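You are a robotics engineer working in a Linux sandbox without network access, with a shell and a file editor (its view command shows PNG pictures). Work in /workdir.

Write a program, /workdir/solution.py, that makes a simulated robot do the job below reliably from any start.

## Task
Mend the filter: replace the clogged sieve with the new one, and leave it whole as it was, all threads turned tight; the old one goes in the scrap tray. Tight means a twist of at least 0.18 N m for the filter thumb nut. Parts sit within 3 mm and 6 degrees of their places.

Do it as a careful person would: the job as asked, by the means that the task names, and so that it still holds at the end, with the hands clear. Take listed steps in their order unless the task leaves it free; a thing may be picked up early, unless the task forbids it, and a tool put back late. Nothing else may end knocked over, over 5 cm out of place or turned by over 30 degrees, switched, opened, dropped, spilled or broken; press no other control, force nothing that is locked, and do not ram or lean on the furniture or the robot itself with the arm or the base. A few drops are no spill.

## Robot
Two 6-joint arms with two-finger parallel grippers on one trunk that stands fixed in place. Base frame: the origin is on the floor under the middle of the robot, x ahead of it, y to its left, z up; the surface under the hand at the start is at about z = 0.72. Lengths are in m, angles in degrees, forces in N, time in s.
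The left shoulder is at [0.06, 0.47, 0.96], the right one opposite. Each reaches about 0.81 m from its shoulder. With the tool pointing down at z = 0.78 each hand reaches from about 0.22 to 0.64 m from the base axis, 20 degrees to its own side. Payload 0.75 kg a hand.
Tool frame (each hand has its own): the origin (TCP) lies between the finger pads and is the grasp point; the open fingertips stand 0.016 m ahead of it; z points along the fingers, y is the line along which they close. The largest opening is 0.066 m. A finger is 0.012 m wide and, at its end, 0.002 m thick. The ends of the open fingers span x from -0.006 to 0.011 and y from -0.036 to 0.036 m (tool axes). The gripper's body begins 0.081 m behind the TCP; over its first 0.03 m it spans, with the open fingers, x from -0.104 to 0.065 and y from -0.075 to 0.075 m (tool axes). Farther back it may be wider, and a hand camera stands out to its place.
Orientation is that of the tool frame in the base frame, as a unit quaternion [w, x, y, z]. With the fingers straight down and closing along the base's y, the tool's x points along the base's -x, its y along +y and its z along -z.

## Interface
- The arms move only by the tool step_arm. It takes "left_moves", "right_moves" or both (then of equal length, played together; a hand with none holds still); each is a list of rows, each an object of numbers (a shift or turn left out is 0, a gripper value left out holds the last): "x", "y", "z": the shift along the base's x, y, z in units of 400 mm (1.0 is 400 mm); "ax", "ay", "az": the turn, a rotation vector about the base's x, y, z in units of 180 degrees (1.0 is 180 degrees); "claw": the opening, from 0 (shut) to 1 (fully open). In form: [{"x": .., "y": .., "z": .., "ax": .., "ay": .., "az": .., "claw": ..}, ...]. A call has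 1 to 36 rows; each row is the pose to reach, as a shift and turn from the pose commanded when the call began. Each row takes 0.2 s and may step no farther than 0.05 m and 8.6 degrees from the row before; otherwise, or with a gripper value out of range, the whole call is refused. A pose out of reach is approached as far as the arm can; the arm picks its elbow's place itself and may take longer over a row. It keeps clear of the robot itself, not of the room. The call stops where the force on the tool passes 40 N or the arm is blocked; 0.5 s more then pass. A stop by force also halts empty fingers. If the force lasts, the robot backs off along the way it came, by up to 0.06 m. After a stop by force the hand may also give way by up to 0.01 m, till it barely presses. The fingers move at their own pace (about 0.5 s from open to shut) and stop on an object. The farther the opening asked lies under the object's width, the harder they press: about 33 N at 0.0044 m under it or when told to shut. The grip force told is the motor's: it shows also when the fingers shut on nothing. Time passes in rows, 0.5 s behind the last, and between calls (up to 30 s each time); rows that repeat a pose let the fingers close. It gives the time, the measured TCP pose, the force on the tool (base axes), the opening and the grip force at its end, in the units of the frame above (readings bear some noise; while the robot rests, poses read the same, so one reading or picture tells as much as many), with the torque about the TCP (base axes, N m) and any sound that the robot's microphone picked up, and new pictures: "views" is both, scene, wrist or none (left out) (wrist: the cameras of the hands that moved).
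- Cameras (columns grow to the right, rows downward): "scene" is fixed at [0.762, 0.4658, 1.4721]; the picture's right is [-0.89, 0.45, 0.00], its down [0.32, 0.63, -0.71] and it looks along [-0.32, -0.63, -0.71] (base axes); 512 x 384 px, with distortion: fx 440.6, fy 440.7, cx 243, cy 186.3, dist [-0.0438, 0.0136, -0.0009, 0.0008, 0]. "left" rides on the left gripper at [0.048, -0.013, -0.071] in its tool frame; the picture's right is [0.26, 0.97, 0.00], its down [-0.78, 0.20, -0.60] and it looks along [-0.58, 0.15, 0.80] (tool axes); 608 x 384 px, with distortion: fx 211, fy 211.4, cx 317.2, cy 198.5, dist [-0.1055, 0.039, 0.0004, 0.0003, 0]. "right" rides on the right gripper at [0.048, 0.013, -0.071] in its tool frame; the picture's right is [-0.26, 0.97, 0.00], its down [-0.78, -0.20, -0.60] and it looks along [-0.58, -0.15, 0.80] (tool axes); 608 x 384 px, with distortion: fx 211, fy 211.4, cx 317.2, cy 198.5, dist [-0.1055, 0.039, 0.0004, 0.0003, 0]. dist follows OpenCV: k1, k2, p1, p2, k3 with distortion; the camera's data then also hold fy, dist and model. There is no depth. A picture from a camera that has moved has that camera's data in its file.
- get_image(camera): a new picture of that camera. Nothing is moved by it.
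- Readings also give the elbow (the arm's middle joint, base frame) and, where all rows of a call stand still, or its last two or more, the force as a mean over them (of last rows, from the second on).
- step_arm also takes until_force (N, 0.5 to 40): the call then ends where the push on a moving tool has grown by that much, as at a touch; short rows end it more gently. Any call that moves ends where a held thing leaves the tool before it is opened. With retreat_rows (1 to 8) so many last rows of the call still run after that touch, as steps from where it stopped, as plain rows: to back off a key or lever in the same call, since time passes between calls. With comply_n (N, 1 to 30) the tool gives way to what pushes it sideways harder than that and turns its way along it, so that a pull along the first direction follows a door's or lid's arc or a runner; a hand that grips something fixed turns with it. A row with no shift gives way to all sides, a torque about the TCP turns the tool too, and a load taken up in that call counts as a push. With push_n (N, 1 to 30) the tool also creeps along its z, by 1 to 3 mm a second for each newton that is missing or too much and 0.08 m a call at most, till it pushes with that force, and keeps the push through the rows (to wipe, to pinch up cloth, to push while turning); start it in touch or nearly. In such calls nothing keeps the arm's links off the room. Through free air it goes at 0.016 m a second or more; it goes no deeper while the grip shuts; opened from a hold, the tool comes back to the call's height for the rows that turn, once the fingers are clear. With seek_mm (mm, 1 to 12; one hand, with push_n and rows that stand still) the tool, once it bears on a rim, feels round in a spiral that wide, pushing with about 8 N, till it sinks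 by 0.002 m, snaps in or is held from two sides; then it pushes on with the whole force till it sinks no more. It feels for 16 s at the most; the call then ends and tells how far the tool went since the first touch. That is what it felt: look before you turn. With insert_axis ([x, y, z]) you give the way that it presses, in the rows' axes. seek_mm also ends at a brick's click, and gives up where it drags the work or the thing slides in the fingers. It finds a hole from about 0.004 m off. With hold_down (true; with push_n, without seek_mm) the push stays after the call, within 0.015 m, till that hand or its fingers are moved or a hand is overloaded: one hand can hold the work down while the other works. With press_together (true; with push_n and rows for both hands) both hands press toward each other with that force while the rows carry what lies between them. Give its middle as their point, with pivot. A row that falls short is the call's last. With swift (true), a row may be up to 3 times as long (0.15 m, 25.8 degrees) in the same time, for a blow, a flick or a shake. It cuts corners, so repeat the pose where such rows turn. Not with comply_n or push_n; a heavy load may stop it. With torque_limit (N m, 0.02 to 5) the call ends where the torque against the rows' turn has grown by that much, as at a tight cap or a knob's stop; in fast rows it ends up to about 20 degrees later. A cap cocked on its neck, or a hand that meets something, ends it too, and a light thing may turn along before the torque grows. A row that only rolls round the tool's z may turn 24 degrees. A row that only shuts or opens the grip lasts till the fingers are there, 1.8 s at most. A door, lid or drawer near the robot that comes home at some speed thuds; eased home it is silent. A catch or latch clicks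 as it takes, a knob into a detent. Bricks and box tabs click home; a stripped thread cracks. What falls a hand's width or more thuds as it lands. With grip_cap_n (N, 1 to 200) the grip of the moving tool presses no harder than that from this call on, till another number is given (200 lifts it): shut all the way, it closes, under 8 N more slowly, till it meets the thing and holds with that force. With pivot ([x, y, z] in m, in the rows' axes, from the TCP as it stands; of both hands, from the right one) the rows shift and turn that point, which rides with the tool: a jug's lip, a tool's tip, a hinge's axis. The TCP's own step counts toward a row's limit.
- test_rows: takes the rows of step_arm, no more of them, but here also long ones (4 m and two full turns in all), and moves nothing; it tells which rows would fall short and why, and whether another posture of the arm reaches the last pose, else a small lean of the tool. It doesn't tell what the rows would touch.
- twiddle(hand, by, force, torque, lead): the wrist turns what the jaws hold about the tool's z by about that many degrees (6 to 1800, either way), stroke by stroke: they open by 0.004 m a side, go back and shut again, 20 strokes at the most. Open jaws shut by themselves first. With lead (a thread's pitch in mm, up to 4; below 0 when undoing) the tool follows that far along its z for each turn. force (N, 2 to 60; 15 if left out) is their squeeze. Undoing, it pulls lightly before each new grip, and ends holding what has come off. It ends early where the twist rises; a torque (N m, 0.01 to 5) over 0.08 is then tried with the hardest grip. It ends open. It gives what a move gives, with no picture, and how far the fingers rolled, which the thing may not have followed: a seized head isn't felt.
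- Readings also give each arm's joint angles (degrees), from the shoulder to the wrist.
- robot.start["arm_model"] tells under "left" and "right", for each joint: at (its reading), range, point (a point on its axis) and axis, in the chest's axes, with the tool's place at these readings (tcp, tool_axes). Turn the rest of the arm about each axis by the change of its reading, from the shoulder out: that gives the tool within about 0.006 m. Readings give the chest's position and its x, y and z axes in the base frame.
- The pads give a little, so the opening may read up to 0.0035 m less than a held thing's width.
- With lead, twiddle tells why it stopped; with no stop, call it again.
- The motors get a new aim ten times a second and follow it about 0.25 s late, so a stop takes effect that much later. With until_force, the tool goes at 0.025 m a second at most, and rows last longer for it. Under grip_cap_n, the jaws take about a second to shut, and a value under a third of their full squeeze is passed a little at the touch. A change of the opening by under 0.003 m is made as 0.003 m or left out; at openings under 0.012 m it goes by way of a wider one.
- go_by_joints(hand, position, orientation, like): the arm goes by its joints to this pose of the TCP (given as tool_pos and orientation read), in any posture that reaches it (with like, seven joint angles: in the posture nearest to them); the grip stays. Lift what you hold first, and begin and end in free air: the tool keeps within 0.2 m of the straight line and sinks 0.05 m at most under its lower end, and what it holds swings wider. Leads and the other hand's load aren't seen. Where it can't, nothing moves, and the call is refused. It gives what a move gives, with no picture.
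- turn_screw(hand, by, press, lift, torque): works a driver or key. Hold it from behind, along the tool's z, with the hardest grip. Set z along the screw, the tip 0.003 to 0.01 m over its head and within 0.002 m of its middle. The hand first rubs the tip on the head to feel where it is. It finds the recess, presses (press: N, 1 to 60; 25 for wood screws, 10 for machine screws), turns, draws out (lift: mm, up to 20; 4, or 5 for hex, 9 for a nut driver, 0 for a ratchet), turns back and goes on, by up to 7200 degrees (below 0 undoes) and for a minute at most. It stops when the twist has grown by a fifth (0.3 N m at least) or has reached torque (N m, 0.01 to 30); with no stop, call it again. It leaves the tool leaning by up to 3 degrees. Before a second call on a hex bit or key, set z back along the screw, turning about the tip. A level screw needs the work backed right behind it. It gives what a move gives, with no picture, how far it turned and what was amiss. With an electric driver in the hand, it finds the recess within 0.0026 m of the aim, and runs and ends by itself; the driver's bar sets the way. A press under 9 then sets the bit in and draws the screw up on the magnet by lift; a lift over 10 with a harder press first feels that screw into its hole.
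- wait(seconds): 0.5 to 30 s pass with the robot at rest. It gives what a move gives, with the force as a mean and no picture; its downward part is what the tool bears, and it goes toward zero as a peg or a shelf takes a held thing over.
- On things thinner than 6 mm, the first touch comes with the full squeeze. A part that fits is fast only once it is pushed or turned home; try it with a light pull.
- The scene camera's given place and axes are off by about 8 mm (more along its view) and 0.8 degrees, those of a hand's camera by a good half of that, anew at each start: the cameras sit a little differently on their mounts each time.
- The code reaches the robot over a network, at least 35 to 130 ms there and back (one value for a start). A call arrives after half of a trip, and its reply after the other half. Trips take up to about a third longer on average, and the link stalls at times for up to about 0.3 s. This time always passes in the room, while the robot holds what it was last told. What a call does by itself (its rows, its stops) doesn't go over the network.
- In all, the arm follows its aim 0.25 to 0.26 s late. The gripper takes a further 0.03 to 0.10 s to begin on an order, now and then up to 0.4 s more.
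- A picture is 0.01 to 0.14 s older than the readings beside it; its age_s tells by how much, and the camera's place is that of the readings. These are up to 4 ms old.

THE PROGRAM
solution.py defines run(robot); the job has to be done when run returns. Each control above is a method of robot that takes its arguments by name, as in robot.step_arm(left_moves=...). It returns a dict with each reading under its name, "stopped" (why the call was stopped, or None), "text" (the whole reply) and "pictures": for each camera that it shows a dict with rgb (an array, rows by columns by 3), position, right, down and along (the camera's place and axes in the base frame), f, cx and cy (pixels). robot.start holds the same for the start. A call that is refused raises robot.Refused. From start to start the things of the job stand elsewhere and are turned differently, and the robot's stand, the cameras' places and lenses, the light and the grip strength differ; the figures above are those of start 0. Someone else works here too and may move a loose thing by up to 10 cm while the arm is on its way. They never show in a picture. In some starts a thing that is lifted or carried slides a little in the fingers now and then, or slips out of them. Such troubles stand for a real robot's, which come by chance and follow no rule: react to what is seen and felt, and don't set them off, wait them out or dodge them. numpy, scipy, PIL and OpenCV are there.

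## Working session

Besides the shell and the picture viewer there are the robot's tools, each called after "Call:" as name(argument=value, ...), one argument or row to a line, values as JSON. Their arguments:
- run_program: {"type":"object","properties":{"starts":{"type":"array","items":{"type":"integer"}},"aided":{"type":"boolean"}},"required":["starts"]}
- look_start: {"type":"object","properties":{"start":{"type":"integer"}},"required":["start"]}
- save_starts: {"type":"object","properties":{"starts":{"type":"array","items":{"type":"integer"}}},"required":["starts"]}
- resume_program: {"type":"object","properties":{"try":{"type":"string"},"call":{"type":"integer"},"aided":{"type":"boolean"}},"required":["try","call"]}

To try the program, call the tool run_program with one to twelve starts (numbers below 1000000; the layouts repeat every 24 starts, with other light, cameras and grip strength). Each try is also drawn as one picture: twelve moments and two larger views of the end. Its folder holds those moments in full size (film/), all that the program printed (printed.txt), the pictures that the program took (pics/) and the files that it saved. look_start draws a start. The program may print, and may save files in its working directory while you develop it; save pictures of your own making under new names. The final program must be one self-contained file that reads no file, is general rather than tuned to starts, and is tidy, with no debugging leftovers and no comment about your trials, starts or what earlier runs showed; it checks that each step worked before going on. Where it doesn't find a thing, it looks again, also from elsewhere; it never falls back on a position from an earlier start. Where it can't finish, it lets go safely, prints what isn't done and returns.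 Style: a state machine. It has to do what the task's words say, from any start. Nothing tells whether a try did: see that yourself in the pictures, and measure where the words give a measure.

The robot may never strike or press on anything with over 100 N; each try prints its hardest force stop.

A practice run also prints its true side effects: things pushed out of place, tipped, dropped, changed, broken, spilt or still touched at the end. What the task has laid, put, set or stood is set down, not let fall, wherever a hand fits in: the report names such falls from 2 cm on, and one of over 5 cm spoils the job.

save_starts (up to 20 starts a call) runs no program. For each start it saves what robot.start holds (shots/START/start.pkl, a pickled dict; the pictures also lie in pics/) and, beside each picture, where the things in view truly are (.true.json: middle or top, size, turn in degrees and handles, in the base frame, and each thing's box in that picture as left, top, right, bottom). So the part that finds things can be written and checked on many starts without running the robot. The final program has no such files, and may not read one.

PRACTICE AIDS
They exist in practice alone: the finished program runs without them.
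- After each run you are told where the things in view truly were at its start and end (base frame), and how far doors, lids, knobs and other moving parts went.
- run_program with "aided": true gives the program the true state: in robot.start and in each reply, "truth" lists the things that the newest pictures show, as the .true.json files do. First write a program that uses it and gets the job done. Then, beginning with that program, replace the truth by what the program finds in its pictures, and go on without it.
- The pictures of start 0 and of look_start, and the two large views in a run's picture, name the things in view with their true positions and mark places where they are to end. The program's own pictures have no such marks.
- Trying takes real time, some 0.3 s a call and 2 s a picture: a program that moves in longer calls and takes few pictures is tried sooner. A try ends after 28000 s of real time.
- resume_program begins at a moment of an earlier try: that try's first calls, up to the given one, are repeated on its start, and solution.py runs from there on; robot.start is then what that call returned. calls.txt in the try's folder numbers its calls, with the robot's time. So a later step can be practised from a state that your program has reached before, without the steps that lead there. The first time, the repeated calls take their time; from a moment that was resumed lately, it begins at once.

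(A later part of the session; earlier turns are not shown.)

```bash
cd /workdir && cat src/10_geometry.py src/20_vision.py
```

```text
import itertools
from dataclasses import dataclass, replace
from functools import cached_property

import cv2
import numpy as np
from scipy.optimize import least_squares
from scipy.spatial.transform import Rotation

# --------------------------------------------------------------------------------------
# Geometry. Poses are 4 x 4 matrices, lengths are metres, angles are degrees.
# --------------------------------------------------------------------------------------

UP = np.array([0.0, 0.0, 1.0])


def pose(rotation=np.eye(3), position=(0, 0, 0)):
    matrix = np.eye(4)
    matrix[:3, :3], matrix[:3, 3] = rotation, position
    return matrix


def shift(x=0.0, y=0.0, z=0.0):
    return pose(position=(x, y, z))


def rot_y(angle):
    c, s = np.cos(np.radians(angle)), np.sin(np.radians(angle))
    return np.array([[c, 0, s], [0, 1, 0], [-s, 0, c]])


def rot_z(angle):
    c, s = np.cos(np.radians(angle)), np.sin(np.radians(angle))
    return np.array([[c, -s, 0], [s, c, 0], [0, 0, 1]])


def from_vector(turn):
    return Rotation.from_rotvec(turn, degrees=True).as_matrix()


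def to_vector(rotation):
    return Rotation.from_matrix(rotation).as_rotvec(degrees=True)


def twist(values):
    """The pose for three shifts and a rotation vector."""
    return pose(from_vector(values[3:]), values[:3])


def untwist(matrix):
    return np.r_[matrix[:3, 3], to_vector(matrix[:3, :3])]


def inverse(matrix):
    return pose(matrix[:3, :3].T, -matrix[:3, :3].T @ matrix[:3, 3])


def apply(matrix, points):
    return np.asarray(points) @ matrix[:3, :3].T + matrix[:3, 3]


def unit(vectors):
    return vectors / np.maximum(np.linalg.norm(vectors, axis=-1, keepdims=True), 1e-12)


def heading(vector):
    return float(np.degrees(np.arctan2(vector[1], vector[0])))


def wrap(angle, period=360.0):
    return (angle + period / 2) % period - period / 2


def tilt(matrix):
    return float(np.degrees(np.arccos(np.clip(matrix[2, 2], -1, 1))))


def levelled(matrix, point, height):
    """The upright pose at this height that agrees with `matrix` at one of its points."""
    result = pose(rot_z(heading(matrix[:3, 0])), (0, 0, height))
    result[:2, 3] = (apply(matrix, point) - apply(result, point))[:2]
    return result


def apart(a, b):
    """The level distance between two poses."""
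    return float(np.linalg.norm(a[:2, 3] - b[:2, 3]))


def hand_pose(position, yaw, lean=0.0):
    """Fingers down, the camera looking towards `yaw`, the tips swung that way by `lean`."""
    return pose(rot_z(yaw) @ rot_y(180 - lean), position)


# The arm: base turn, shoulder, elbow, forearm roll, wrist pitch, wrist roll.
UPPER_ARM = np.array([0.0595, 0.0, 0.3])
FOREARM = 0.3
WRIST_TO_TCP = 0.1998
REACH = 0.590


def forward(shoulder, q):
    upper = rot_z(q[0]) @ rot_y(q[1])
    fore = upper @ rot_y(q[2])
    hand = fore @ rot_z(q[3]) @ rot_y(q[4]) @ rot_z(q[5])
    return pose(hand, shoulder + upper @ UPPER_ARM + fore[:, 2] * FOREARM
                + hand[:, 2] * WRIST_TO_TCP)


def backward(shoulder, tool):
    wrist = tool[:3, 3] - tool[:3, 2] * WRIST_TO_TCP - shoulder
    upper, crook = np.linalg.norm(UPPER_ARM), np.arctan2(UPPER_ARM[0], UPPER_ARM[2])
    bend = np.arccos(np.clip((wrist @ wrist - upper ** 2 - FOREARM ** 2)
                             / (2 * upper * FOREARM), -1, 1))
    rise = (np.arctan2(np.hypot(*wrist[:2]), wrist[2])
            - np.arctan2(FOREARM * np.sin(bend), upper + FOREARM * np.cos(bend)))
    base, pitch, elbow = heading(wrist), np.degrees(rise - crook), np.degrees(bend + crook)
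    rest = (rot_z(base) @ rot_y(pitch + elbow)).T @ tool[:3, :3]
    return np.array([base, pitch, elbow, heading(rest[:2, 2]), tilt(rest),
                     heading((-rest[2, 0], rest[2, 1]))])


def jacobian(kinematics, q, point=np.zeros(3)):
    """Motion of a point of the tool, and the tool's turn, for one degree of each joint."""
    here = kinematics(q)
    columns = []
    for step in np.eye(6) * 0.01:
        there = kinematics(q + step)
        columns.append(np.r_[apply(there, point) - apply(here, point),
                             to_vector(there[:3, :3] @ here[:3, :3].T)] / 0.01)
    return np.array(columns).T


# --------------------------------------------------------------------------------------
# Vision: edge models of the things are fitted to the pictures.
# --------------------------------------------------------------------------------------

RED, CYAN, BLUE, YELLOW, OCHRE, DARK, LIGHT, CREAM, GLASS = range(9)
HUES = np.array([(1, -0.5, -0.5), (-1, 0.5, 0.5), (-0.5, -0.5, 1), (0.5, 0.5, -1), (0, 1.2, -1.2),
                 (-0.33, -0.33, -0.33), (0.33, 0.33, 0.33), (1.5, 0, -0.6), (-1.5, 0, 0.9)],
                np.float32)


class Shot:
    """A picture, balanced so that the board is white, and the pose of its camera."""

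    def __init__(self, picture):
        self.focal = np.array([picture["f"], picture.get("fy", picture["f"])])
        self.centre = np.array([picture["cx"], picture["cy"]])
        self.dist = np.array(picture.get("dist", np.zeros(5)), float)
        left, _, right = np.linalg.svd(
            np.array([picture["right"], picture["down"], picture["along"]]).T)
        self.camera = pose(left @ right, picture["position"])
        rgb = np.asarray(picture["rgb"], np.float32)
        smooth = cv2.blur(rgb, (5, 5)).reshape(-1, 3)
        grey = smooth[smooth.min(1) >= 0.72 * smooth.max(1)]
        level = grey.sum(1)
        low, high = np.percentile(level, [75, 96])
        white = np.median(grey[(level >= low) & (level <= high)], axis=0)
        self.image = cv2.GaussianBlur(rgb / np.maximum(white, 40), (0, 0), 0.6)
        self.size = np.array(self.image.shape[1::-1])
        self.hidden = np.zeros(self.image.shape[:2], bool)
        self._slopes = {}

    def pixels(self, points):
        """Pixels of points given in the camera's frame."""
        x = points[..., :2] / np.maximum(points[..., 2:], 1e-3)
        a, b = x[..., :1], x[..., 1:]
        r = a * a + b * b
        k1, k2, p1, p2, k3 = self.dist
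        skew = np.concatenate([2 * p1 * a * b + p2 * (r + 2 * a * a),
                               p1 * (r + 2 * b * b) + 2 * p2 * a * b], -1)
        return (x * (1 + r * (k1 + r * (k2 + r * k3))) + skew) * self.focal + self.centre

    def project(self, points):
        return self.pixels(apply(inverse(self.camera), points))

    def on_plane(self, pixels, height):
        """Where the rays through the pixels meet a level plane."""
        pixels = np.asarray(pixels, float)
        ray = np.concatenate([(pixels - self.centre) / self.focal,
                              np.ones(pixels.shape[:-1] + (1,))], -1)
        for _ in range(15):
            ray[..., :2] += 0.8 * (pixels - self.pixels(ray)) / self.focal
        ray = ray @ self.camera[:3, :3].T
        eye = self.camera[:3, 3]
        return eye + ray * (height - eye[2]) / np.minimum(ray[..., 2:], -1e-3)

    def index(self, pixels):
        """Rows, columns and whether each pixel is in plain view."""
        inside = ((pixels > 3) & (pixels < self.size - 4)).all(-1)
        cell = np.clip(pixels + 0.5, 0, self.size - 1).astype(int)
        return cell[..., 1], cell[..., 0], inside & ~self.hidden[cell[..., 1], cell[..., 0]]

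    def colours(self, pixels):
        pixels = np.clip(pixels, -1e4, 1e4).astype(np.float32)
        return cv2.remap(self.image, pixels[..., 0], pixels[..., 1], cv2.INTER_CUBIC,
                         borderMode=cv2.BORDER_REPLICATE)

    def slopes(self, blur):
        """Slopes of each hue, scaled so that they equal the contrast of a step."""
        if blur not in self._slopes:
            hues = cv2.GaussianBlur(self.image, (0, 0), blur) @ HUES.T
            hues *= 2.5 * float(np.hypot(blur, 1.2))
            self._slopes[blur] = np.gradient(hues, axis=1), np.gradient(hues, axis=0)
        return self._slopes[blur]

    def hide(self, points, margin):
        """Leave out what lies behind the convex hull of these points."""
        hull = cv2.convexHull(self.project(points).clip(-3000, 3000).astype(np.int32))
        mask = cv2.fillConvexPoly(np.zeros(self.hidden.shape, np.uint8), hull, 1)
        self.hidden |= cv2.dilate(mask, np.ones((2 * margin + 1,) * 2, np.uint8)) > 0


def circle(radius, x=0.0, count=36):
    angles = (np.arange(count) + 0.5) * 2 * np.pi / count
    return np.c_[x + radius * np.cos(angles), radius * np.sin(angles)]


def oblong(half_x, half_y, radius, count=4):
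    corners = [(1, 1), (-1, 1), (-1, -1), (1, -1)]
    return np.array([(sx * (half_x - radius) + radius * np.cos(angle),
                      sy * (half_y - radius) + radius * np.sin(angle))
                     for k, (sx, sy) in enumerate(corners)
                     for angle in (np.linspace(0, 1, count) + k) * np.pi / 2])


class Prism:
    """An upright convex solid. `far`, `near`, `foot` and `side` give the hue that falls off
    outwards across the far and near top edge, the near bottom edge and the outline's sides."""

    def __init__(self, outline, bottom, top, far=None, near=None, foot=None, side=None,
                 opaque=True, step=0.003):
        self.outline, self.bottom, self.top, self.step = outline, bottom, top, step
        self.far, self.near, self.foot, self.side, self.opaque = far, near, foot, side, opaque
        sides = np.roll(outline, -1, 0) - outline
        self.along = np.c_[unit(sides), np.zeros(len(sides))]
        self.out = np.cross(self.along, UP)
        counts = np.maximum(1, np.round(np.linalg.norm(sides, axis=1) / step)).astype(int)
        self.face = np.repeat(np.arange(len(sides)), counts)
        parts = np.concatenate([(np.arange(n) + 0.5) / n for n in counts])
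        self.rim = outline[self.face] + sides[self.face] * parts[:, None]
        self.normals = np.r_[self.out, [UP, -UP]]
        self.offsets = np.r_[(self.out[:, :2] * outline).sum(1), top, -bottom]

    def edges(self, eye):
        """Points, tangents, outward directions and hue of each edge as seen from `eye`."""
        facing = self.out @ eye > self.offsets[:-2]
        front = facing[self.face]
        for chosen, height, hue in ((~front, self.top, self.far), (front, self.top, self.near),
                                    (front, self.bottom, self.foot)):
            if hue is not None and chosen.any():
                face = self.face[chosen]
                yield (np.c_[self.rim[chosen], np.full(len(face), height)],
                       self.along[face], self.out[face], hue)
        if self.side is not None:
            heights = np.arange(self.bottom + self.step / 2, self.top, self.step)
            ones = np.ones((len(heights), 1))
            for k in np.nonzero(facing != np.roll(facing, 1))[0]:
                yield (np.c_[ones * self.outline[k], heights], ones * UP,
                       ones * unit(self.out[k] + self.out[k - 1]), self.side)

    def covers(self, eye, points, grow=0.0):
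        """Whether the solid stands between the eye and each point."""
        rays = points - eye
        rates = rays @ self.normals.T
        times = (self.offsets + grow - self.normals @ eye) / np.where(rates == 0, 1e-12, rates)
        end = 1 - 0.0015 / np.linalg.norm(rays, axis=1)
        return (np.where(rates < 0, times, 0).max(1)
                < np.minimum(np.where(rates >= 0, times, 1).min(1), end))

    def distance(self, points):
        return (points @ self.normals.T - self.offsets).max(-1)


class Line:
    """A straight edge that is always in view."""
    opaque = False

    def __init__(self, start, end, outward, hue, count):
        ones = np.ones((count, 1))
        self.edge = (np.linspace(start, end, count), ones * unit(np.subtract(end, start)),
                     ones * outward, hue)

    def edges(self, eye):
        yield self.edge


@dataclass
class Fit:
    pose: np.ndarray
    quality: float          # the share of the model's edge that was found, 0 to 1
    count: int              # edge points in view
    information: np.ndarray  # inverse covariance of a twist in the model's frame


def spread(shifts, turns, frame=np.eye(4)):
    """Columns of twists that span how far a pose may be off along and about `frame`'s axes."""
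    columns = np.zeros((6, 6))
    columns[:3, :3] = frame[:3, :3] * shifts
    columns[3:, 3:] = frame[:3, :3] * turns
    columns[:3, 3:] = np.cross(frame[:3, 3], np.radians(columns[3:, 3:]).T).T
    return columns


def visible_edges(shot, model, place, others=(), masked=True):
    """The model's edge points in view, with their pixels, normals in the picture and hues."""
    seen = inverse(shot.camera) @ place
    eye = inverse(seen)[:3, 3]
    pieces = []
    for solid in model:
        for points, along, out, hue in solid.edges(eye):
            free = np.ones(len(points), bool)
            for other in model:
                if other is not solid and other.opaque and solid.opaque:
                    free &= ~other.covers(eye, points + 0.0005 * out)
            pieces.append((points[free], along[free], out[free], np.full(free.sum(), hue)))
    if not pieces:
        return np.zeros((0, 3)), np.zeros((0, 2)), np.zeros((0, 2)), np.zeros(0, int)
    points, along, out, hues = (np.concatenate(piece) for piece in zip(*pieces))
    pixels = shot.pixels(apply(seen, points))
    normals = unit(shot.pixels(apply(seen, points + 1e-4 * along)) - pixels) @ [[0, -1], [1, 0]]
    outward = shot.pixels(apply(seen, points + 1e-4 * out)) - pixels
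    normals *= np.sign((outward * normals).sum(1))[:, None]
    free = apply(seen, points)[:, 2] > 0.02
    if masked:
        free &= shot.index(pixels)[2]
    for solids, where in others:
        into = inverse(where) @ place
        for solid in solids:
            if solid.opaque:
                free &= ~solid.covers(apply(into, eye), apply(into, points), 0.001)
    return points[free], pixels[free], normals[free], hues[free]


def nearest_edges(shot, pixels, normals, hues, reach):
    """Offset along each normal, and strength, of the best edge within `reach` pixels."""
    steps = np.arange(-reach - 1, reach + 1.01, 0.5)
    profile = (shot.colours(pixels[:, None] + normals[:, None] * steps[:, None])
               * HUES[hues][:, None]).sum(2)
    fall = profile[:, :-2] - profile[:, 2:]
    before, middle, after, steps = fall[:, :-2], fall[:, 1:-1], fall[:, 2:], steps[2:-2]
    peaks = np.where((middle >= before) & (middle >= after), np.maximum(middle, 0), 0)
    best = (np.sqrt(peaks) * np.exp(-0.5 * (steps / reach) ** 2)).argmax(1)
    at = np.arange(len(pixels)), best
    curve = np.minimum(before[at] - 2 * middle[at] + after[at], -1e-6)
    return steps[best] + 0.5 * np.clip(0.5 * (before[at] - after[at]) / curve, -1, 1), peaks[at]


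def hunt(shot, model, place, doubt, others=(), seed=0, size=500):
    """A coarse search over the poses that `doubt` allows; returns their coefficients."""
    random = np.random.default_rng(seed)
    points, _, normals, hues = visible_edges(shot, model, place, others, masked=False)
    if len(points) < 8:
        return np.zeros(6)
    some = random.permutation(len(points))[:160]
    points, normals, hues = points[some], normals[some], hues[some]
    seen = inverse(shot.camera) @ place
    trials = random.normal(size=(4 * size, 6))
    trials[0] = 0
    for blur, jitter in ((4, 0.15), (4, 0.1), (2.5, 0.08), (2.5, 0.05), (2.5, 0.04),
                         (1.2, 0.03), (1.2, 0.02), (1.2, 0.0)):
        twists = trials @ doubt.T
        moved = points @ from_vector(twists[:, 3:]).transpose(0, 2, 1) + twists[:, None, :3]
        rows, columns, free = shot.index(shot.pixels(apply(seen, moved)))
        right, down = shot.slopes(blur)
        fall = -(right[rows, columns, hues] * normals[:, 0]
                 + down[rows, columns, hues] * normals[:, 1])
        scores = np.where(free, np.tanh(fall / 0.15), 0.2).mean(1) - 0.004 * (trials ** 2).sum(1)
        elite = trials[np.argsort(-scores)[:size // 12]]
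        a, b, c = elite[random.integers(len(elite), size=(3, size))]
        trials = a + 0.5 * (b - c) + jitter * random.normal(size=(size, 6))
        trials[:len(elite)] = elite
    return trials[0]


def refine(shot, model, place, doubt, others=(), start=np.zeros(6), reaches=(6, 4, 3, 3, 3)):
    """Pull the model's edges onto the picture's, within what `doubt` allows."""
    state = np.array(start, float)
    for reach in reaches:
        current = place @ twist(doubt @ state)
        points, pixels, normals, hues = visible_edges(shot, model, current, others)
        if len(points) < 8:
            return Fit(current, 0.0, len(points), np.zeros((6, 6)))
        offsets, strength = nearest_edges(shot, pixels, normals, hues, reach)
        rates = np.stack([((shot.project(apply(current @ twist(step), points)) - pixels)
                           * normals).sum(1) / step.sum()
                          for step in np.diag([1e-5] * 3 + [1e-3] * 3)], 1)
        trust = np.clip(strength / 0.06, 0, 1) * (strength > 0.012)
        scaled, change = rates @ doubt, np.zeros(6)
        for _ in range(6):
            weights = trust / (1 + ((offsets - scaled @ change) / (0.25 * reach)) ** 2) ** 2
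            change = np.linalg.solve(scaled.T @ (scaled * weights[:, None]) + np.eye(6),
                                     scaled.T @ (weights * offsets) - state)
        state += change
    misses = offsets - scaled @ change
    quality = (np.clip(strength / 0.04, 0, 1) * np.exp(-0.5 * (misses / 0.8) ** 2)).mean()
    return Fit(place @ twist(doubt @ state), float(quality), len(points),
               rates.T @ (rates * weights[:, None]))


def locate(shot, model, place, doubt, others=(), hunts=1, enough=0.75):
    """The best fit near `place`: by refining first, then after coarse searches."""
    best = refine(shot, model, place, doubt, others)
    for seed in range(hunts):
        if best.quality >= enough and best.count >= 30:
            break
        fit = refine(shot, model, place, doubt, others,
                     hunt(shot, model, place, doubt, others, seed))
        best = max(best, fit, key=lambda f: f.quality * min(f.count, 30))
    return best


# --------------------------------------------------------------------------------------
# Search: the pictures' colours are laid out on a level plane and matched with outlines.
# --------------------------------------------------------------------------------------

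def ramp(values, low, high):
    return np.clip((values - low) / (high - low), 0, 1)


def likeness(colours, name):
    """How much each colour is like the named one, from 0 to 1."""
    level = colours.mean(-1)
    r, g, b = np.moveaxis(colours, -1, 0) / (3 * level + 0.15)
    if name == "red":
        return ramp(r - np.maximum(g, b), 0.1, 0.2) * ramp(g - b, 0.14, 0.08)
    if name == "yellow":
        return ramp(np.minimum(r, g) - b, 0.1, 0.18) * ramp(r - g, 0.16, 0.1)
    if name == "brown":
        return ramp(g - b, 0.03, 0.07) * ramp(r - g, 0.03, 0.07) * ramp(level, 0.7, 0.55)
    if name == "blue":
        return ramp(b - g, 0.12, 0.2)
    if name == "table":
        return ramp(b - r, 0.07, 0.14)
    if name == "glass":
        return ramp(g - r, 0.012, 0.035) * ramp(b - r, 0.15, 0.11) * ramp(level, 0.45, 0.6)
    neutral = ramp(np.ptp([r, g, b], axis=0), 0.1, 0.05)
    if name == "black":
        return ramp(level, 0.5, 0.35) * neutral
    return ramp(level, 0.5, 0.7) * neutral


class Plan:
    """A square grid of cells round a point, seen from above."""

    def __init__(self, middle, half, cell):
        self.cell = cell
        steps = np.arange(-half, half + cell / 2, cell)
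        self.xy = np.asarray(middle)[:2] + np.stack(np.meshgrid(steps, steps), -1)

    def paint(self, shots, height, name):
        """Likeness to a colour of what the pictures show at each cell, and where they show it."""
        total, count = np.zeros((2,) + self.xy.shape[:2], np.float32)
        points = np.concatenate([self.xy, np.full(total.shape + (1,), height)], -1)
        for shot in shots:
            seen = apply(inverse(shot.camera), points)
            pixels = shot.pixels(seen).clip(-1e4, 1e4)
            shown = shot.index(pixels)[2] & (seen[..., 2] > 0.02)
            total += shown * likeness(shot.colours(pixels).clip(0), name)
            count += shown
        return total / np.maximum(count, 1), count > 0

    def peaks(self, scores, yaws, height, count, apart=0.02):
        """The best poses, with their scores, in a stack of one score map for each yaw."""
        best, which, found = np.max(scores, 0), np.argmax(scores, 0), []
        for _ in range(count):
            at = np.unravel_index(best.argmax(), best.shape)
            found.append((float(best[at]), pose(rot_z(yaws[which[at]]), (*self.xy[at], height))))
            best[np.linalg.norm(self.xy - self.xy[at], axis=-1) < apart] = -9
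        return found

    def match(self, inside, outside, block, band, yaws):
        """Score maps for a block's outline, with `inside` in it and `outside` in a band round it."""
        half = self.cell * np.ceil((np.hypot(block.half_x, block.half_y) + band) / self.cell)
        xy = Plan((0, 0), half, self.cell).xy
        scores = []
        for yaw in yaws:
            gap = block.level_gap(xy @ rot_z(yaw)[:2, :2])
            masks = (gap < 0) & (gap > -3 * band), (gap > 0) & (gap < band)
            scores.append(sum(cv2.filter2D(evidence.astype(np.float32), -1, mask / mask.sum(),
                                           borderType=cv2.BORDER_CONSTANT)
                              for evidence, mask in zip((inside, outside), masks)) / 2)
        return np.array(scores)
```

```bash
cd /workdir && cat src/30_parts.py src/40_arm.py
```

```text
# --------------------------------------------------------------------------------------
# The things. Each has its origin in the middle of its foot.
# --------------------------------------------------------------------------------------

BOARD_TOP, TABLE_TOP = 0.728, 0.72
STUD_X, STUD_TOP, CUP_TOP = 0.06, 0.105, 0.045
TIP = 0.016                                 # the fingertips stand this far ahead of the TCP


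@dataclass
class Block:
    """An upright box with round corners: the room that a thing takes."""
    half_x: float
    half_y: float
    radius: float
    bottom: float
    top: float
    x: float = 0.0

    def level_gap(self, xy):
        over = np.abs(xy - (self.x, 0)) - (self.half_x - self.radius, self.half_y - self.radius)
        return (np.linalg.norm(np.maximum(over, 0), axis=-1)
                + np.minimum(over.max(-1), 0) - self.radius)

    def gap(self, points):
        level = self.level_gap(points[..., :2])
        height = np.maximum(points[..., 2] - self.top, self.bottom - points[..., 2])
        return np.where((level > 0) & (height > 0), np.hypot(level, height),
                        np.maximum(level, height))

    def points(self):
        """Points on its top and down its sides."""
        xy = np.stack(np.meshgrid(*(np.linspace(-half, half, int(half / 0.005) + 2)
                                    for half in (self.half_x, self.half_y))), -1).reshape(-1, 2)
        gaps = self.level_gap(xy + (self.x, 0))
        edge = np.r_[xy[np.abs(gaps) < 1e-6], oblong(self.half_x, self.half_y, self.radius)]
        layers = [(xy[gaps < -1e-6], self.top)]
        layers += [(edge, z) for z in np.arange(self.top, self.bottom, -0.015)]
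        return np.concatenate([np.c_[xy, np.full(len(xy), z)] for xy, z in layers]) + (self.x, 0, 0)


def drum(radius, bottom, top, x=0.0):
    return Block(radius, radius, radius, bottom, top, x)


def rim(radius, height, far=None, near=None, opaque=False):
    return Prism(circle(radius, count=24), height - 1e-4, height, far, near, opaque=opaque)


def moved(model, x=0.0, y=0.0, z=0.0):
    return [Prism(s.outline + (x, y), s.bottom + z, s.top + z, s.far, s.near, s.foot, s.side,
                  s.opaque, s.step) for s in model]


@dataclass(eq=False)
class Kind:
    model: list             # its edges
    holes: list             # more edges, which show while nothing passes through it
    bulk: list              # the room that it takes
    colour: str
    patch: float            # the height at which its colour fills its outline
    width: float = 0.0      # between the fingers
    tips: float = 0.0       # the height of the fingertips when it is held
    force: float = 33.0     # of the grip
    gates: tuple = ()       # heights over the board at which its foot enters something
    seat: float = 0.0       # the height of its foot over the board when it is fitted

    @property
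    def round(self):
        return self.bulk[0].half_x == self.bulk[0].half_y

    @property
    def opening(self):
        return self.width + 0.018


def sieve(colour):
    return Kind([Prism(circle(0.0197), 0.003, 0.0228, far=OCHRE, foot=OCHRE, side=OCHRE),
                 Prism(circle(0.0058, count=16), 0.023, 0.0515, far=OCHRE, side=OCHRE)],
                [rim(0.0179, 0.0226, DARK, DARK, opaque=True)],
                [drum(0.02, 0, 0.023), drum(0.006, 0, 0.054)], colour, 0.018,
                width=0.012, tips=0.031, gates=(CUP_TOP,), seat=0.016)


OLD_SIEVE, NEW_SIEVE = sieve("brown"), sieve("yellow")
RING = Kind([Prism(circle(0.0234), 0.006, 0.0149, far=BLUE, foot=BLUE, side=BLUE)],
            [rim(0.0065, 0.016, YELLOW, YELLOW)], [drum(0.0235, 0, 0.016)], "blue", 0.014,
            width=0.047, tips=0.007, force=20, gates=(0.070, CUP_TOP), seat=0.039)
DOME = Kind([Prism(circle(0.0281, count=24), 0, 0.056, foot=LIGHT, opaque=False, step=0.01),
             Prism(circle(0.011), 0.06, 0.0737, far=CREAM, foot=CREAM, side=CREAM)],
            [rim(0.0284, 0.056, GLASS, GLASS, opaque=True)],
            [drum(0.0285, 0, 0.06), drum(0.011, 0, 0.076)], "glass", 0.04,
            width=0.022, tips=0.063, gates=(0.055, CUP_TOP), seat=0.016)
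BAR = Kind([Prism(oblong(0.0748, 0.0158, 0.010), 0.0016, 0.0112, far=DARK, foot=DARK)],
           [rim(0.0122, 0.0107, near=LIGHT), rim(0.0122, 0.0013, far=LIGHT)],
           [Block(0.075, 0.016, 0.01, 0, 0.012)], "black", 0.01,
           width=0.032, tips=0.003, gates=(STUD_TOP, 0.092), seat=0.076)
NUT = Kind([Prism(circle(0.0135), 0.005, 0.0142, far=RED, foot=RED, side=RED)],
           [rim(0.0041, 0.0152, CYAN, CYAN)], [drum(0.014, 0, 0.015)], "red", 0.012,
           width=0.027, tips=0.004, gates=(STUD_TOP,), seat=0.088)
TRAY = Kind([Prism(oblong(0.0645, 0.0545, 0.012), 0.02, 0.025, far=RED, near=RED, opaque=False)],
            [], [Block(0.065, 0.055, 0.012, 0, 0.025)], "red", 0.022)
TRAY_FLOOR = 0.004
BOARD = Block(0.29, 0.16, 0.001, -0.008, 0)

PLATE = [Prism(oblong(0.0849, 0.0449, 0.002, 2), 0, 0.014, far=DARK)]
STUDS = [Prism(circle(0.004, x, 12), 0.014, STUD_TOP) for x in (-STUD_X, STUD_X)]
CUP = [Prism(circle(0.0297), 0.014, 0.016, far=DARK, near=DARK),
       Prism(circle(0.025), 0.016, CUP_TOP, foot=LIGHT), rim(0.02115, CUP_TOP, DARK, DARK, True)]
HOUSING_BULK = [Block(0.085, 0.045, 0.002, 0, 0.014), Block(0.036, 0.068, 0.002, 0, 0.014),
                drum(0.0255, 0, CUP_TOP), drum(0.004, 0, STUD_TOP, -STUD_X),
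                drum(0.004, 0, STUD_TOP, STUD_X)]
UNDER_BAR = [Prism(circle(0.0285), 0.016, 0.070), Prism(circle(0.0109), 0.076, 0.090, far=LIGHT)]


def spot_filter(shot, middle, half):
    """Likely poses of the whole filter: two red nuts on a black bar with a white knob."""
    plan, yaws, scores = Plan(middle, half, 0.003), np.arange(0, 180, 5), []
    maps = {name: cv2.GaussianBlur(plan.paint([shot], BOARD_TOP + 0.093, name)[0], (0, 0), 1.3)
            for name in ("red", "black", "white")}
    marks = [("red", -0.06), ("black", -0.03), ("white", 0.0), ("black", 0.03), ("red", 0.06)]
    for yaw in yaws:
        along = rot_z(yaw)[:2, :1] / plan.cell
        scores.append(np.prod([0.1 + cv2.warpAffine(maps[name], np.c_[np.eye(2), -x * along],
                                                    maps[name].shape) for name, x in marks], 0))
    return plan.peaks(scores, yaws, BOARD_TOP, 3, 0.04)


def spot_board(shots, housing):
    """The white board under the housing; its y points away from the robot."""
    plan, yaws = Plan(housing[:3, 3], 0.48, 0.005), np.arange(-180, 0, 1.5)
    white = plan.paint(shots, BOARD_TOP - 0.002, "white")[0]
    table = plan.paint(shots, BOARD_TOP - 0.002, "table")[0]
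    scores = plan.match(white - table, table - 0.5 * white, BOARD, 0.014, yaws)
    for yaw, score in zip(yaws, scores):
        score[BOARD.level_gap((housing[:2, 3] - plan.xy) @ rot_z(yaw)[:2, :2]) > -0.03] = -9
    return plan.peaks(scores, yaws, BOARD_TOP, 1)[0]


def spot(shots, kind, middle, half, allowed):
    """Likely poses of a thing that stands on the board, where `allowed` admits them."""
    plan = Plan(middle, half, min(kind.bulk[0].half_y / 8, 0.004))
    colour, shown = plan.paint(shots, BOARD_TOP + kind.patch, kind.colour)
    yaws = [0] if kind.round else np.arange(0, 180, 5)
    scores = plan.match(np.where(shown, 1.6 * colour, 0.4), shown * -0.8 * colour + 0.4,
                        kind.bulk[0], 0.6 * kind.bulk[0].half_y, yaws)
    return plan.peaks(np.where(allowed(plan.xy), scores, -9), yaws, BOARD_TOP, 3)


def finger_corners(side, opening, back):
    """The four corners of a finger's cross-section at a distance `back` from its tip."""
    inner = opening / 2
    return np.array([(x, side * y, TIP - back)
                     for x in (-0.0014 - 0.365 * back, 0.0081 + 0.213 * back)
                     for y in (inner, inner + 0.0028 + 0.413 * back)])


def hand_gap(points, opening):
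    """The least distance of points, given in the tool's frame, from fingers, camera and body."""
    x, y, back = points[:, 0], np.abs(points[:, 1]), TIP - points[:, 2]
    aside = y - opening / 2
    solids = [(-back, back - 0.1, x - 0.0081 - 0.213 * back, -0.0014 - 0.365 * back - x,
               -aside, 0.92 * (aside - 0.0028 - 0.413 * back)),
              (0.07 - back, back - 0.15, np.abs(x - 0.05) - 0.03, y - 0.04),
              (0.097 - back, back - 0.15, x - 0.065, -0.104 - x, y - 0.075),
              (0.127 - back, back - 0.3, np.abs(x) - 0.104, y - 0.107)]
    return min(np.max(solid, 0).min() for solid in solids)


def finger_edges(opening):
    lines = []
    for side in (-1, 1):
        tip, low, high = (finger_corners(side, opening, back) for back in (0, 0.002, 0.03))
        lines += [Line(tip[0] + (0.0015, 0, 0), tip[2] - (0.0025, 0, 0), UP, DARK, 6),
                  Line(low[0], high[0] + (0, side * 0.0031, 0), (-1, 0, 0), DARK, 12),
                  Line(low[3], high[3], (1, side, 0), DARK, 12)]
    return lines


# --------------------------------------------------------------------------------------
# The arms: calibration against the pictures, and moves that allow for the joints' friction.
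# --------------------------------------------------------------------------------------

FULL_OPENING = 0.066
SCATTER = np.array([0.1, 0.15, 0.2, 0.12, 0.12, 0.15])      # of each joint's move
SWAY = np.c_[np.zeros((6, 3)), circle(1.0, count=6), np.zeros(6)]   # a circle of the wrist


class Interrupted(Exception):
    """The robot ended a move early."""


class Arm:
    drag = 3.0  # DEV
    def __init__(self, robot, side):
        self.robot, self.side = robot, side
        self.shoulder = np.array([0.06, 0.47 if side == "left" else -0.47, 0.96])
        self.signs = np.array([-1, 1, 1, -1, 1, -1] if side == "left" else [1] * 6)
        self.note(robot.start)
        self.command, self.anchored = self.q, False
        self.droop = np.array([0.0, -1.2, -0.5, 0.0, 0.05, 0.0])
        self.friction = np.array([0.28, 0.77, 0.38, 0.17, 0.16, 0.33])
        self.drag = 3.0                 # the upward force that is read while sinking freely
        self.claw = FULL_OPENING
        self.mount = (inverse(forward(self.shoulder, self.q))
                      @ Shot(robot.start["pictures"][side]).camera)
        self.errors = np.zeros(15)      # joint zeros, shift of the base, twist of the camera

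    # ---- readings

    def note(self, reply):
        """Take in a reply. The joints' readings are refined by the finer one of the TCP."""
        self.reply = reply
        q = np.delete(reply[self.side + "_joint angles"], 2) * self.signs
        rates = jacobian(lambda joints: forward(self.shoulder, joints), q)[:3]
        self.q = q + np.linalg.pinv(rates) @ (reply[self.side + "_tool_pos"]
                                              - forward(self.shoulder, q)[:3, 3])

    @property
    def opening(self):
        return self.reply[self.side + "_opening"]

    @property
    def upthrust(self):
        return self.reply[self.side + "_contact_force"][2]

    @property
    def tool(self):
        return self.tool_at(self.q)

    def tool_at(self, q, errors=None):
        errors = self.errors if errors is None else errors
        return forward(self.shoulder + errors[6:9], q + errors[:6])

    def camera_at(self, q, errors=None):
        errors = self.errors if errors is None else errors
        return self.tool_at(q, errors) @ self.mount @ twist(errors[9:])

    def joints(self, tool):
        q = backward(self.shoulder + self.errors[6:9], tool) - self.errors[:6]
        q[5] = wrap(q[5])
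        return q

    def distance(self, place):
        return float(np.linalg.norm(place[:2, 3] - self.shoulder[:2]))

    def stretch(self, tool):
        """How far the wrist is from the shoulder."""
        return np.linalg.norm(apply(tool, (0, 0, -WRIST_TO_TCP)) - self.shoulder - self.errors[6:9])

    def reaches(self, tool):
        if self.stretch(tool) > REACH:
            return False
        q = self.joints(tool)
        tcp, back = apply(forward(self.shoulder, q), [(0, 0, 0), (-0.104, 0, -0.1)])
        clear_of_trunk = min(tcp[0] - 0.265, back[0] - 0.186) > -0.3 * (tcp[2] - TABLE_TOP - 0.02)
        return (clear_of_trunk and q[1] < 67 and q[2] < 150 and abs(q[3]) < 80
                and 12 < q[4] < 120 and abs(q[5]) < 166)

    def near(self, tool, pivot=0.0):
        """The pose, leaned as far as it takes to reach it about a point ahead of the TCP."""
        point = apply(tool, (0, 0, pivot))
        axis = rot_z(heading(point - self.shoulder))[:, 1]
        for lean in np.arange(0, 60, 1.0):
            leaned = pose(from_vector(-lean * axis) @ tool[:3, :3], point) @ shift(z=-pivot)
            if self.stretch(leaned) < REACH - 0.002:
                break
        return leaned

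    def viewpoint(self, point, distance, roll=0.0, lean=0.0):
        """A pose in which the fingers point at a place."""
        tool = hand_pose(point, heading(point - self.shoulder), lean)
        return self.near(tool @ pose(rot_z(roll), (0, 0, -distance)), distance)

    def look(self):
        picture = self.robot.get_image(camera=self.side)["pictures"][self.side]
        shot = Shot(picture)
        shot.camera = self.camera_at(self.q)
        return shot

    def hide_fingers(self, shot):
        for side in (-1, 1):
            corners = [finger_corners(side, self.opening, back) for back in (0, 0.03, 0.06)]
            shot.hide(apply(self.tool, np.concatenate(corners)), 4)
        return shot

    # ---- moves

    def send(self, commands, **options):
        """One call of step_arm for each 36 joint commands."""
        for first in range(0, len(commands), 36):
            origin, rows = forward(self.shoulder, self.command), []
            for command in commands[first:first + 36]:
                goal = forward(self.shoulder, command)
                values = np.r_[(goal[:3, 3] - origin[:3, 3]) / 0.4,
                               to_vector(goal[:3, :3] @ origin[:3, :3].T) / 180,
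                               np.clip(self.claw / FULL_OPENING, 0, 1)]
                rows.append(dict(zip(("x", "y", "z", "ax", "ay", "az", "claw"), values.tolist())))
            self.note(self.robot.step_arm(**{self.side + "_moves": rows}, **options))
            self.command = np.array(command)
            if self.reply["stopped"] or "out of reach" in self.reply["text"]:
                self.command, self.anchored = self.q, False
                if self.reply["stopped"] or np.abs(self.q - command).max() > 4:
                    raise Interrupted(self.reply["stopped"] or "a pose was out of reach")

    def anchor(self):
        """Command the present pose outright, so that later rows start from a known one."""
        command = self.lead(self.q)
        goal = forward(self.shoulder, command)
        x, y, z, w = Rotation.from_matrix(goal[:3, :3]).as_quat().tolist()
        try:
            self.note(self.robot.go_by_joints(
                hand=self.side, position=goal[:3, 3].tolist(), orientation=[w, x, y, z],
                like=self.reply[self.side + "_joint angles"]))
        except self.robot.Refused:
            return
        self.command, self.anchored = command, not self.reply["stopped"]

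    def lead(self, q, way=0.0):
        """The command that holds the joints at `q`, or brings them there going that way."""
        wrist = forward(np.zeros(3), q) @ shift(z=-WRIST_TO_TCP)
        load = np.eye(6)[1] * (np.hypot(*wrist[:2, 3]) - 0.5)
        return q + self.droop - 2.4 * load + way * (self.friction + 1.1 * load)

    def drive(self, path, free=True, extra=0.0, rests=0):
        """Follow joint positions, each joint led by its friction. `extra` loads the last one."""
        if not self.anchored:
            self.anchor()
        position, way, commands, height = self.q, np.zeros(6), [], self.tool[2, 3]
        for goal in path:
            moves = np.abs(goal - position) > 0.04
            way = np.where(moves, np.sign(goal - position), way)
            position = np.where(moves, goal, position)
            commands.append(self.lead(position, way))
        commands[-1] = commands[-1] + extra
        self.send(self.smooth(commands) + commands[-1:] * rests)
        if free:
            surprise = np.clip(np.where(way != 0, position - self.q, 0), -0.6, 0.6)
            self.droop += 0.12 * surprise
            self.friction = np.clip(self.friction + 0.12 * way * surprise, 0.08, 1.4)
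            if self.tool[2, 3] < height - 0.01:
                self.drag += 0.3 * (self.upthrust - self.drag)

    def smooth(self, commands):
        """Split steps that would be too long for a row."""
        result, last = [], self.command
        for command in commands:
            step = untwist(inverse(forward(self.shoulder, last)) @ forward(self.shoulder, command))
            only_rolls = np.abs(command - last)[:5].max() < 1e-9
            turn = max(np.linalg.norm(step[3:]), abs(command[5] - last[5]))
            count = int(np.ceil(max(np.linalg.norm(step[:3]) / 0.04,
                                    turn / (22 if only_rolls else 7.5), 1)))
            result += [last + (command - last) * (k + 1) / count for k in range(count)]
            last = command
        return result

    def line(self, start, end, pace):
        """Joint positions that take the TCP along a straight line."""
        a, b = self.tool_at(start), self.tool_at(end)
        count = int(np.ceil(max(np.linalg.norm(a[:3, 3] - b[:3, 3]) / pace,
                                np.abs(end - start).max() / 7, 1)))
        path = []
        for share in np.arange(1, count + 1) / count:
            q = start + share * (end - start)
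            tool = pose(self.tool_at(q)[:3, :3], a[:3, 3] + share * (b[:3, 3] - a[:3, 3]))
            path.append(self.joints(tool))
            path[-1][5] = q[5] + wrap(path[-1][5] - q[5])
        return path

    def move(self, *goals, pace=0.025, **options):
        path, last = [], self.q
        for goal in goals:
            path += self.line(last, self.joints(goal), pace)
            last = path[-1]
        self.drive(path, **options)

    def settle(self, goal, level=0.0006, height=0.001, turn=1.0, point=np.zeros(3), tries=10):
        """Creep up on a pose, each time with the joints that promise the least error."""
        scale = 1 / np.array([level, level, height, turn, turn, turn])
        subsets = np.array(list(itertools.product((False, True), repeat=6))[1:])
        for attempt in range(tries + 1):
            tool = self.tool
            error = scale * np.r_[apply(goal, point) - apply(tool, point),
                                  to_vector(goal[:3, :3] @ tool[:3, :3].T)]
            worst = max(np.hypot(*error[:2]), abs(error[2]), np.hypot(*error[3:5]), abs(error[5]))
            if worst < 1 or attempt == tries:
                return worst
            rates = scale[:, None] * jacobian(self.tool_at, self.q, point)
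            choices = []
            for subset in subsets:
                step = np.zeros(6)
                step[subset] = np.linalg.lstsq(rates[:, subset], error, rcond=None)[0]
                scatter = ((rates * SCATTER)[:, subset] ** 2).sum()
                cost = ((error - rates @ step) ** 2).sum() + 0.15 * scatter
                choices.append((cost + 0.05 * (step ** 2).sum(), step))
            self.drive([self.q + min(choices, key=lambda choice: choice[0])[1]])

    def sink(self, goal, sway=0.0, step=0.001, push=1.0):
        """Go down to a pose in short steps while the wrist circles by `sway` degrees.
        Returns False as soon as its lag and the force on it tell that it is held up."""
        path = self.line(self.q, self.joints(goal), step)
        way = np.clip((path[-1] - self.q) / 0.4, -1, 1) * (1, 1, 1, not sway, not sway, 1)
        for q in path:
            command = self.lead(q, way)
            self.send(list(command + sway * SWAY) + [command] if sway else [command])
            self.log(q)  # DEV
            lag = self.tool[2, 3] - self.tool_at(q)[2, 3]
            if lag / 0.004 + (self.upthrust - self.drag) / 6 > push:
                return False
        return True

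    def log(self, q):  # DEV
        d = untwist(self.tool @ shift(z=0.04))[:3] - untwist(self.tool_at(q) @ shift(z=0.04))[:3]  # DEV
        print("     sink z%.1f" % ((self.tool[2, 3] - BOARD_TOP) * 1e3), (rot_z(-q[0]) @ d * 1e3).round(1), self.reply[self.side + "_contact_force"])  # DEV

    def roll(self, angle, **options):
        """Turn the wrist alone to this reading."""
        command = self.command.copy()
        command[5] = angle
        self.send(self.smooth([command]), **options)

    def grip(self, opening, **options):
        """Open or shut the fingers while the arm pushes on nothing."""
        self.claw = opening
        self.send(self.smooth([self.lead(self.q)] * 3), **options)

    def clamp(self, force):
        """Shut the fingers with this force and wait for them; returns the opening."""
        for _ in range(5):
            before = self.opening
            self.grip(0.0, grip_cap_n=float(force))
            pressing = self.reply[self.side + "_grip_force"] > 0.6 * force
            if pressing and (force > 30 or abs(self.opening - before) < 0.001):
                break
        return self.opening

    # ---- calibration

    def calibrate(self, sightings, mounts, housing, leeway):
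        """Find the arm's errors and the housing's pose that explain the pictures best.

        sightings: (joints, the housing's pose in the camera's frame, information)
        mounts: (the tool's pose in the camera's frame, information)
        leeway: how far the housing may be from where it is believed to be
        """
        likely = np.r_[3, 1.0, 1.0, 4, 4, 4, 0.006, 0.006, 0.004, [0.006] * 3, [0.6] * 3]
        floor = np.diag([0.0003] * 3 + [0.1] * 3) ** 2

        def whiten(information):
            covariance = 4 * np.linalg.inv(information + np.diag([1e3] * 3 + [1e-3] * 3)) + floor
            return np.linalg.cholesky(np.linalg.inv(covariance)).T

        def unpack(x):
            offset = leeway * x[15:]
            return x[:15] * likely, housing @ pose(rot_z(500 * offset[2]), (*offset[:2], 0))

        def residuals(x):
            errors, place = unpack(x)
            misses = [inverse(self.camera_at(q, errors) @ seen) @ place for q, seen, _ in sightings]
            misses += [inverse(self.mount @ twist(errors[9:]) @ seen) for seen, _ in mounts]
            return np.concatenate([x] + [w @ untwist(miss) for w, miss in zip(weights, misses)])

        weights = [whiten(entry[-1]) for entry in sightings + mounts]
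        self.errors, place = unpack(least_squares(
            residuals, np.r_[self.errors / likely, 0, 0, 0], loss="soft_l1", f_scale=2,
            max_nfev=40).x)
        return place
```

```bash
cd /workdir && cat src/50_scene.py
```

```text
# --------------------------------------------------------------------------------------
# The scene: where everything is believed to be, and the ways to move a part.
# --------------------------------------------------------------------------------------

PINCH = 0.011                               # things are held this far ahead of the TCP
CAMERA_CORNER = (0.08, 0, -0.054)           # the first of the hand to meet the board when it leans
LEANS = (0, 2, 4, 6, 9, 12, 15, 20, 25, 30, 35, 40)
LOOSE, HELD, FITTED, THREADED, TIGHT = range(5)


@dataclass(eq=False)
class Part:
    name: str
    kind: Kind
    state: int
    x: float = 0.0              # where its seat lies along the housing
    rise: float = 0.0           # how far over its seat it sits
    slack: tuple = (0.0, 0.0)   # and how far off its middle
    pose: np.ndarray = None     # where it stands while it is loose, if that is known
    berth: np.ndarray = None    # the place on the board that is kept free for it

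    @property
    def fitted(self):
        return self.state >= FITTED

    @property
    def seat(self):
        return self.x + self.slack[0], self.slack[1], self.kind.seat + self.rise


@dataclass
class Stance:
    """One way to hold a part at a place."""
    cost: float = np.inf
    arm: Arm = None
    place: np.ndarray = None    # the part's pose
    hold: np.ndarray = None     # the tool's pose in the part's frame

    def __lt__(self, other):
        return self.cost < other.cost


def holding(kind, lean):
    dip = (TIP - PINCH) * np.cos(np.radians(lean)) + 0.008 * np.sin(np.radians(lean))
    return hand_pose((0, 0, kind.tips + dip), 0, lean) @ shift(z=-PINCH)


def grid(*axes):
    return np.stack(np.meshgrid(*axes), -1).reshape(-1, len(axes))


def shortage(room, wanted):
    return np.maximum(1 - room / wanted, 0) ** 2


class Scene:
    def __init__(self):
        self.housing = self.board = None
        self.tray = Part("scrap tray", TRAY, LOOSE)
        self.old = Part("clogged sieve", OLD_SIEVE, FITTED)
        self.new = Part("new sieve", NEW_SIEVE, LOOSE)
        self.ring = Part("baffle ring", RING, FITTED)
        self.dome = Part("filter dome", DOME, FITTED)
        self.bar = Part("clamp bar", BAR, FITTED)
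        self.nuts = [Part("thumb nut", NUT, TIGHT, x) for x in (-STUD_X, STUD_X)]
        self.cover = [self.ring, self.dome, self.bar] + self.nuts
        self.parts = [self.tray, self.old, self.new] + self.cover

    def seat(self, part):
        return self.housing @ shift(*part.seat)

    def where(self, part):
        return self.seat(part) if part.fitted else part.pose

    def in_tray(self, place, inset=0.0):
        return (self.tray.pose is not None and place is not None and
                TRAY.bulk[0].level_gap(apply(inverse(self.tray.pose), place[:3, 3])[:2]) < -inset)

    def housing_model(self, without=None):
        """The edges of the housing and of the parts that show on it."""
        shown = [part for part in self.parts if part.fitted and part is not without]
        if self.bar in shown:
            model, shown = UNDER_BAR, [part for part in shown if part.kind in (BAR, NUT)]
        elif self.dome.fitted:
            model, shown = [], [part for part in shown if part is self.dome]
        else:
            model = CUP[:2] if self.ring.fitted else CUP
        return sum((moved(part.kind.model, *part.seat) for part in shown), PLATE + STUDS + model)

    def occluders(self, without=None):
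        return [(part.kind.model, self.where(part)) for part in self.parts
                if part is not without and self.where(part) is not None]

    def obstacles(self, without=None):
        """Points on all that the hand could meet: the things and the leaflet behind the board."""
        if self.board is None:
            return np.zeros((1, 3))
        things = [(HOUSING_BULK, self.housing)]
        things += [(part.kind.bulk, self.where(part)) for part in self.parts
                   if part is not without and self.where(part) is not None]
        leaflet = grid(np.arange(-0.3, 0.31, 0.03), [0.195], np.arange(0, 0.27, 0.02))
        leaflet[:, 1] += 0.36 * leaflet[:, 2]
        return np.concatenate([apply(place, block.points()) for bulk, place in things
                               for block in bulk] + [apply(self.board, leaflet)])

    def vacant(self, xy, part):
        """Whether a part could stand at these places, on or beside the board."""
        def level_gap(block, place):
            return block.level_gap((xy - place[:2, 3]) @ place[:2, :2])

        others = [(HOUSING_BULK[0], self.housing)]
        others += [(other.kind.bulk[0], other.pose) for other in self.parts
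                   if other is not part and other.state == LOOSE and other.pose is not None
                   and (other is not self.tray or part.kind is NUT)]
        return np.all([level_gap(BOARD, self.board) < 0.05]
                      + [level_gap(*other) > 0.005 for other in others], 0)


class Planner:
    """Plans the move of one part through the scene as it stands."""

    def __init__(self, scene, arms, part):
        self.scene, self.arms, self.part, self.kind = scene, arms, part, part.kind
        self.obstacles = scene.obstacles(part)
        self.flips = [pose(rot_z(yaw)) for yaw in ([0] if self.kind.round else [0, 180])]

    def stance(self, arm, place, hold, lift=0.02):
        """The best of the part's turns that look alike, for this hold."""
        best = Stance()
        behind = apply(hold, (0, 0, -WRIST_TO_TCP))
        wrist = place[:3, 3] + (0, 0, behind[2]) - arm.shoulder
        if np.hypot(np.hypot(*wrist[:2]) - np.hypot(*behind[:2]), wrist[2]) > REACH + 0.02:
            return best
        near = self.obstacles[(self.obstacles[:, 2] > place[2, 3] + self.kind.tips - 0.001)
                              & (np.linalg.norm(self.obstacles - place[:3, 3], axis=1) < 0.35)]
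        for yaw in range(0, 360, 12 if self.kind.round else 360):
            turned = place @ pose(rot_z(yaw))
            tool = turned @ hold
            if (arm.reaches(shift(z=lift) @ tool) and arm.reaches(tool)
                    and apply(tool, CAMERA_CORNER)[2] > BOARD_TOP + 0.015):
                gap = hand_gap(apply(inverse(tool), near), self.kind.opening)
                cost = (6 * shortage(gap, 0.02) + abs(arm.joints(tool)[5]) / 180
                        + shortage(REACH - arm.stretch(tool), 0.03))
                if gap > 0.002:
                    best = min(best, Stance(cost, arm, turned, hold))
        return best

    def at_seat(self, arm, hold):
        seat = self.scene.seat(self.part)
        return self.stance(arm, seat, hold, BOARD_TOP + self.kind.gates[0] + 0.006 - seat[2, 3])

    def in_tray(self, arm, hold):
        return self.cheapest(arm, hold, [
            (20 * np.hypot(x, y), self.scene.tray.pose @ shift(x, y, TRAY_FLOOR))
            for x, y in grid([-0.03, 0, 0.03], [-0.02, 0, 0.02])], 0.035)

    def on_board(self, arm, hold):
        return self.cheapest(arm, hold, self.spots, 0.02)

    def berth(self, arm):
        """A place on the board to keep free for the part."""
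        stances = [(lean, self.on_board(arm, holding(self.kind, lean))) for lean in (0, 12)]
        return min(replace(stance, cost=stance.cost + lean / 6) for lean, stance in stances).place

    def cheapest(self, arm, hold, places, lift):
        best = Stance()
        for cost, place in sorted(places, key=lambda entry: entry[0]):
            if cost + 0.2 > best.cost:
                break
            stance = self.stance(arm, place, hold, lift)
            best = min(best, replace(stance, cost=cost + stance.cost))
        return best

    @cached_property
    def spots(self):
        """Free places on the board, with costs for crowding and for the way on from there."""
        scene, block, found = self.scene, self.kind.bulk[0], []
        goal = scene.tray.pose if self.part is scene.old else scene.seat(self.part)
        goal = scene.housing if goal is None else goal
        receiver = min(self.arms, key=lambda arm: arm.distance(goal))
        xy = grid(np.arange(-0.27, 0.271, 0.015), np.arange(-0.135, 0.136, 0.015))
        taken = [self.obstacles[self.obstacles[:, 2] < BOARD_TOP + 0.11]]
        taken += [apply(other.berth, other.kind.bulk[0].points()) for other in scene.parts
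                  if other is not self.part and other.berth is not None]
        low = apply(inverse(scene.board), np.concatenate(taken))[:, :2]
        low = np.unique(np.round(low / 0.005), axis=0) * 0.005
        for yaw in [0] if self.kind.round else range(0, 180, 15):
            turn = rot_z(yaw)[:2, :2]
            outline = oblong(block.half_x, block.half_y, block.radius) @ turn.T
            edges = -BOARD.level_gap(xy[:, None] + outline).max(1)
            rooms = block.level_gap((low - xy[:, None]) @ turn).min(1)
            for (x, y), edge, room in zip(xy, edges, rooms):
                place = scene.board @ pose(rot_z(yaw), (x, y, 0))
                if edge > 0.012 and room > 0.01:
                    beyond = np.maximum(receiver.distance(place) - np.array([0.58, 0.62]), 0)
                    cost = (8 * shortage(room, 0.04) + 4 * shortage(edge, 0.04)
                            + 6 * apart(place, goal) + beyond @ (15, 100))
                    found += [(cost, place @ flip) for flip in self.flips]
        return found

    def pick(self, put):
        """The cheapest way to take the part with a hold that also serves `put`."""
        best = Stance()
        for lean, arm, flip in itertools.product(LEANS, self.arms, self.flips):
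            if lean / 6 < best.cost:
                hold = flip @ holding(self.kind, lean)
                stance = (self.at_seat(arm, hold) if self.part.fitted
                          else self.stance(arm, self.part.pose, hold))
                if lean / 6 + stance.cost < best.cost:
                    cost = lean / 6 + stance.cost + put(arm, hold).cost
                    best = min(best, replace(stance, cost=cost))
        return best
```

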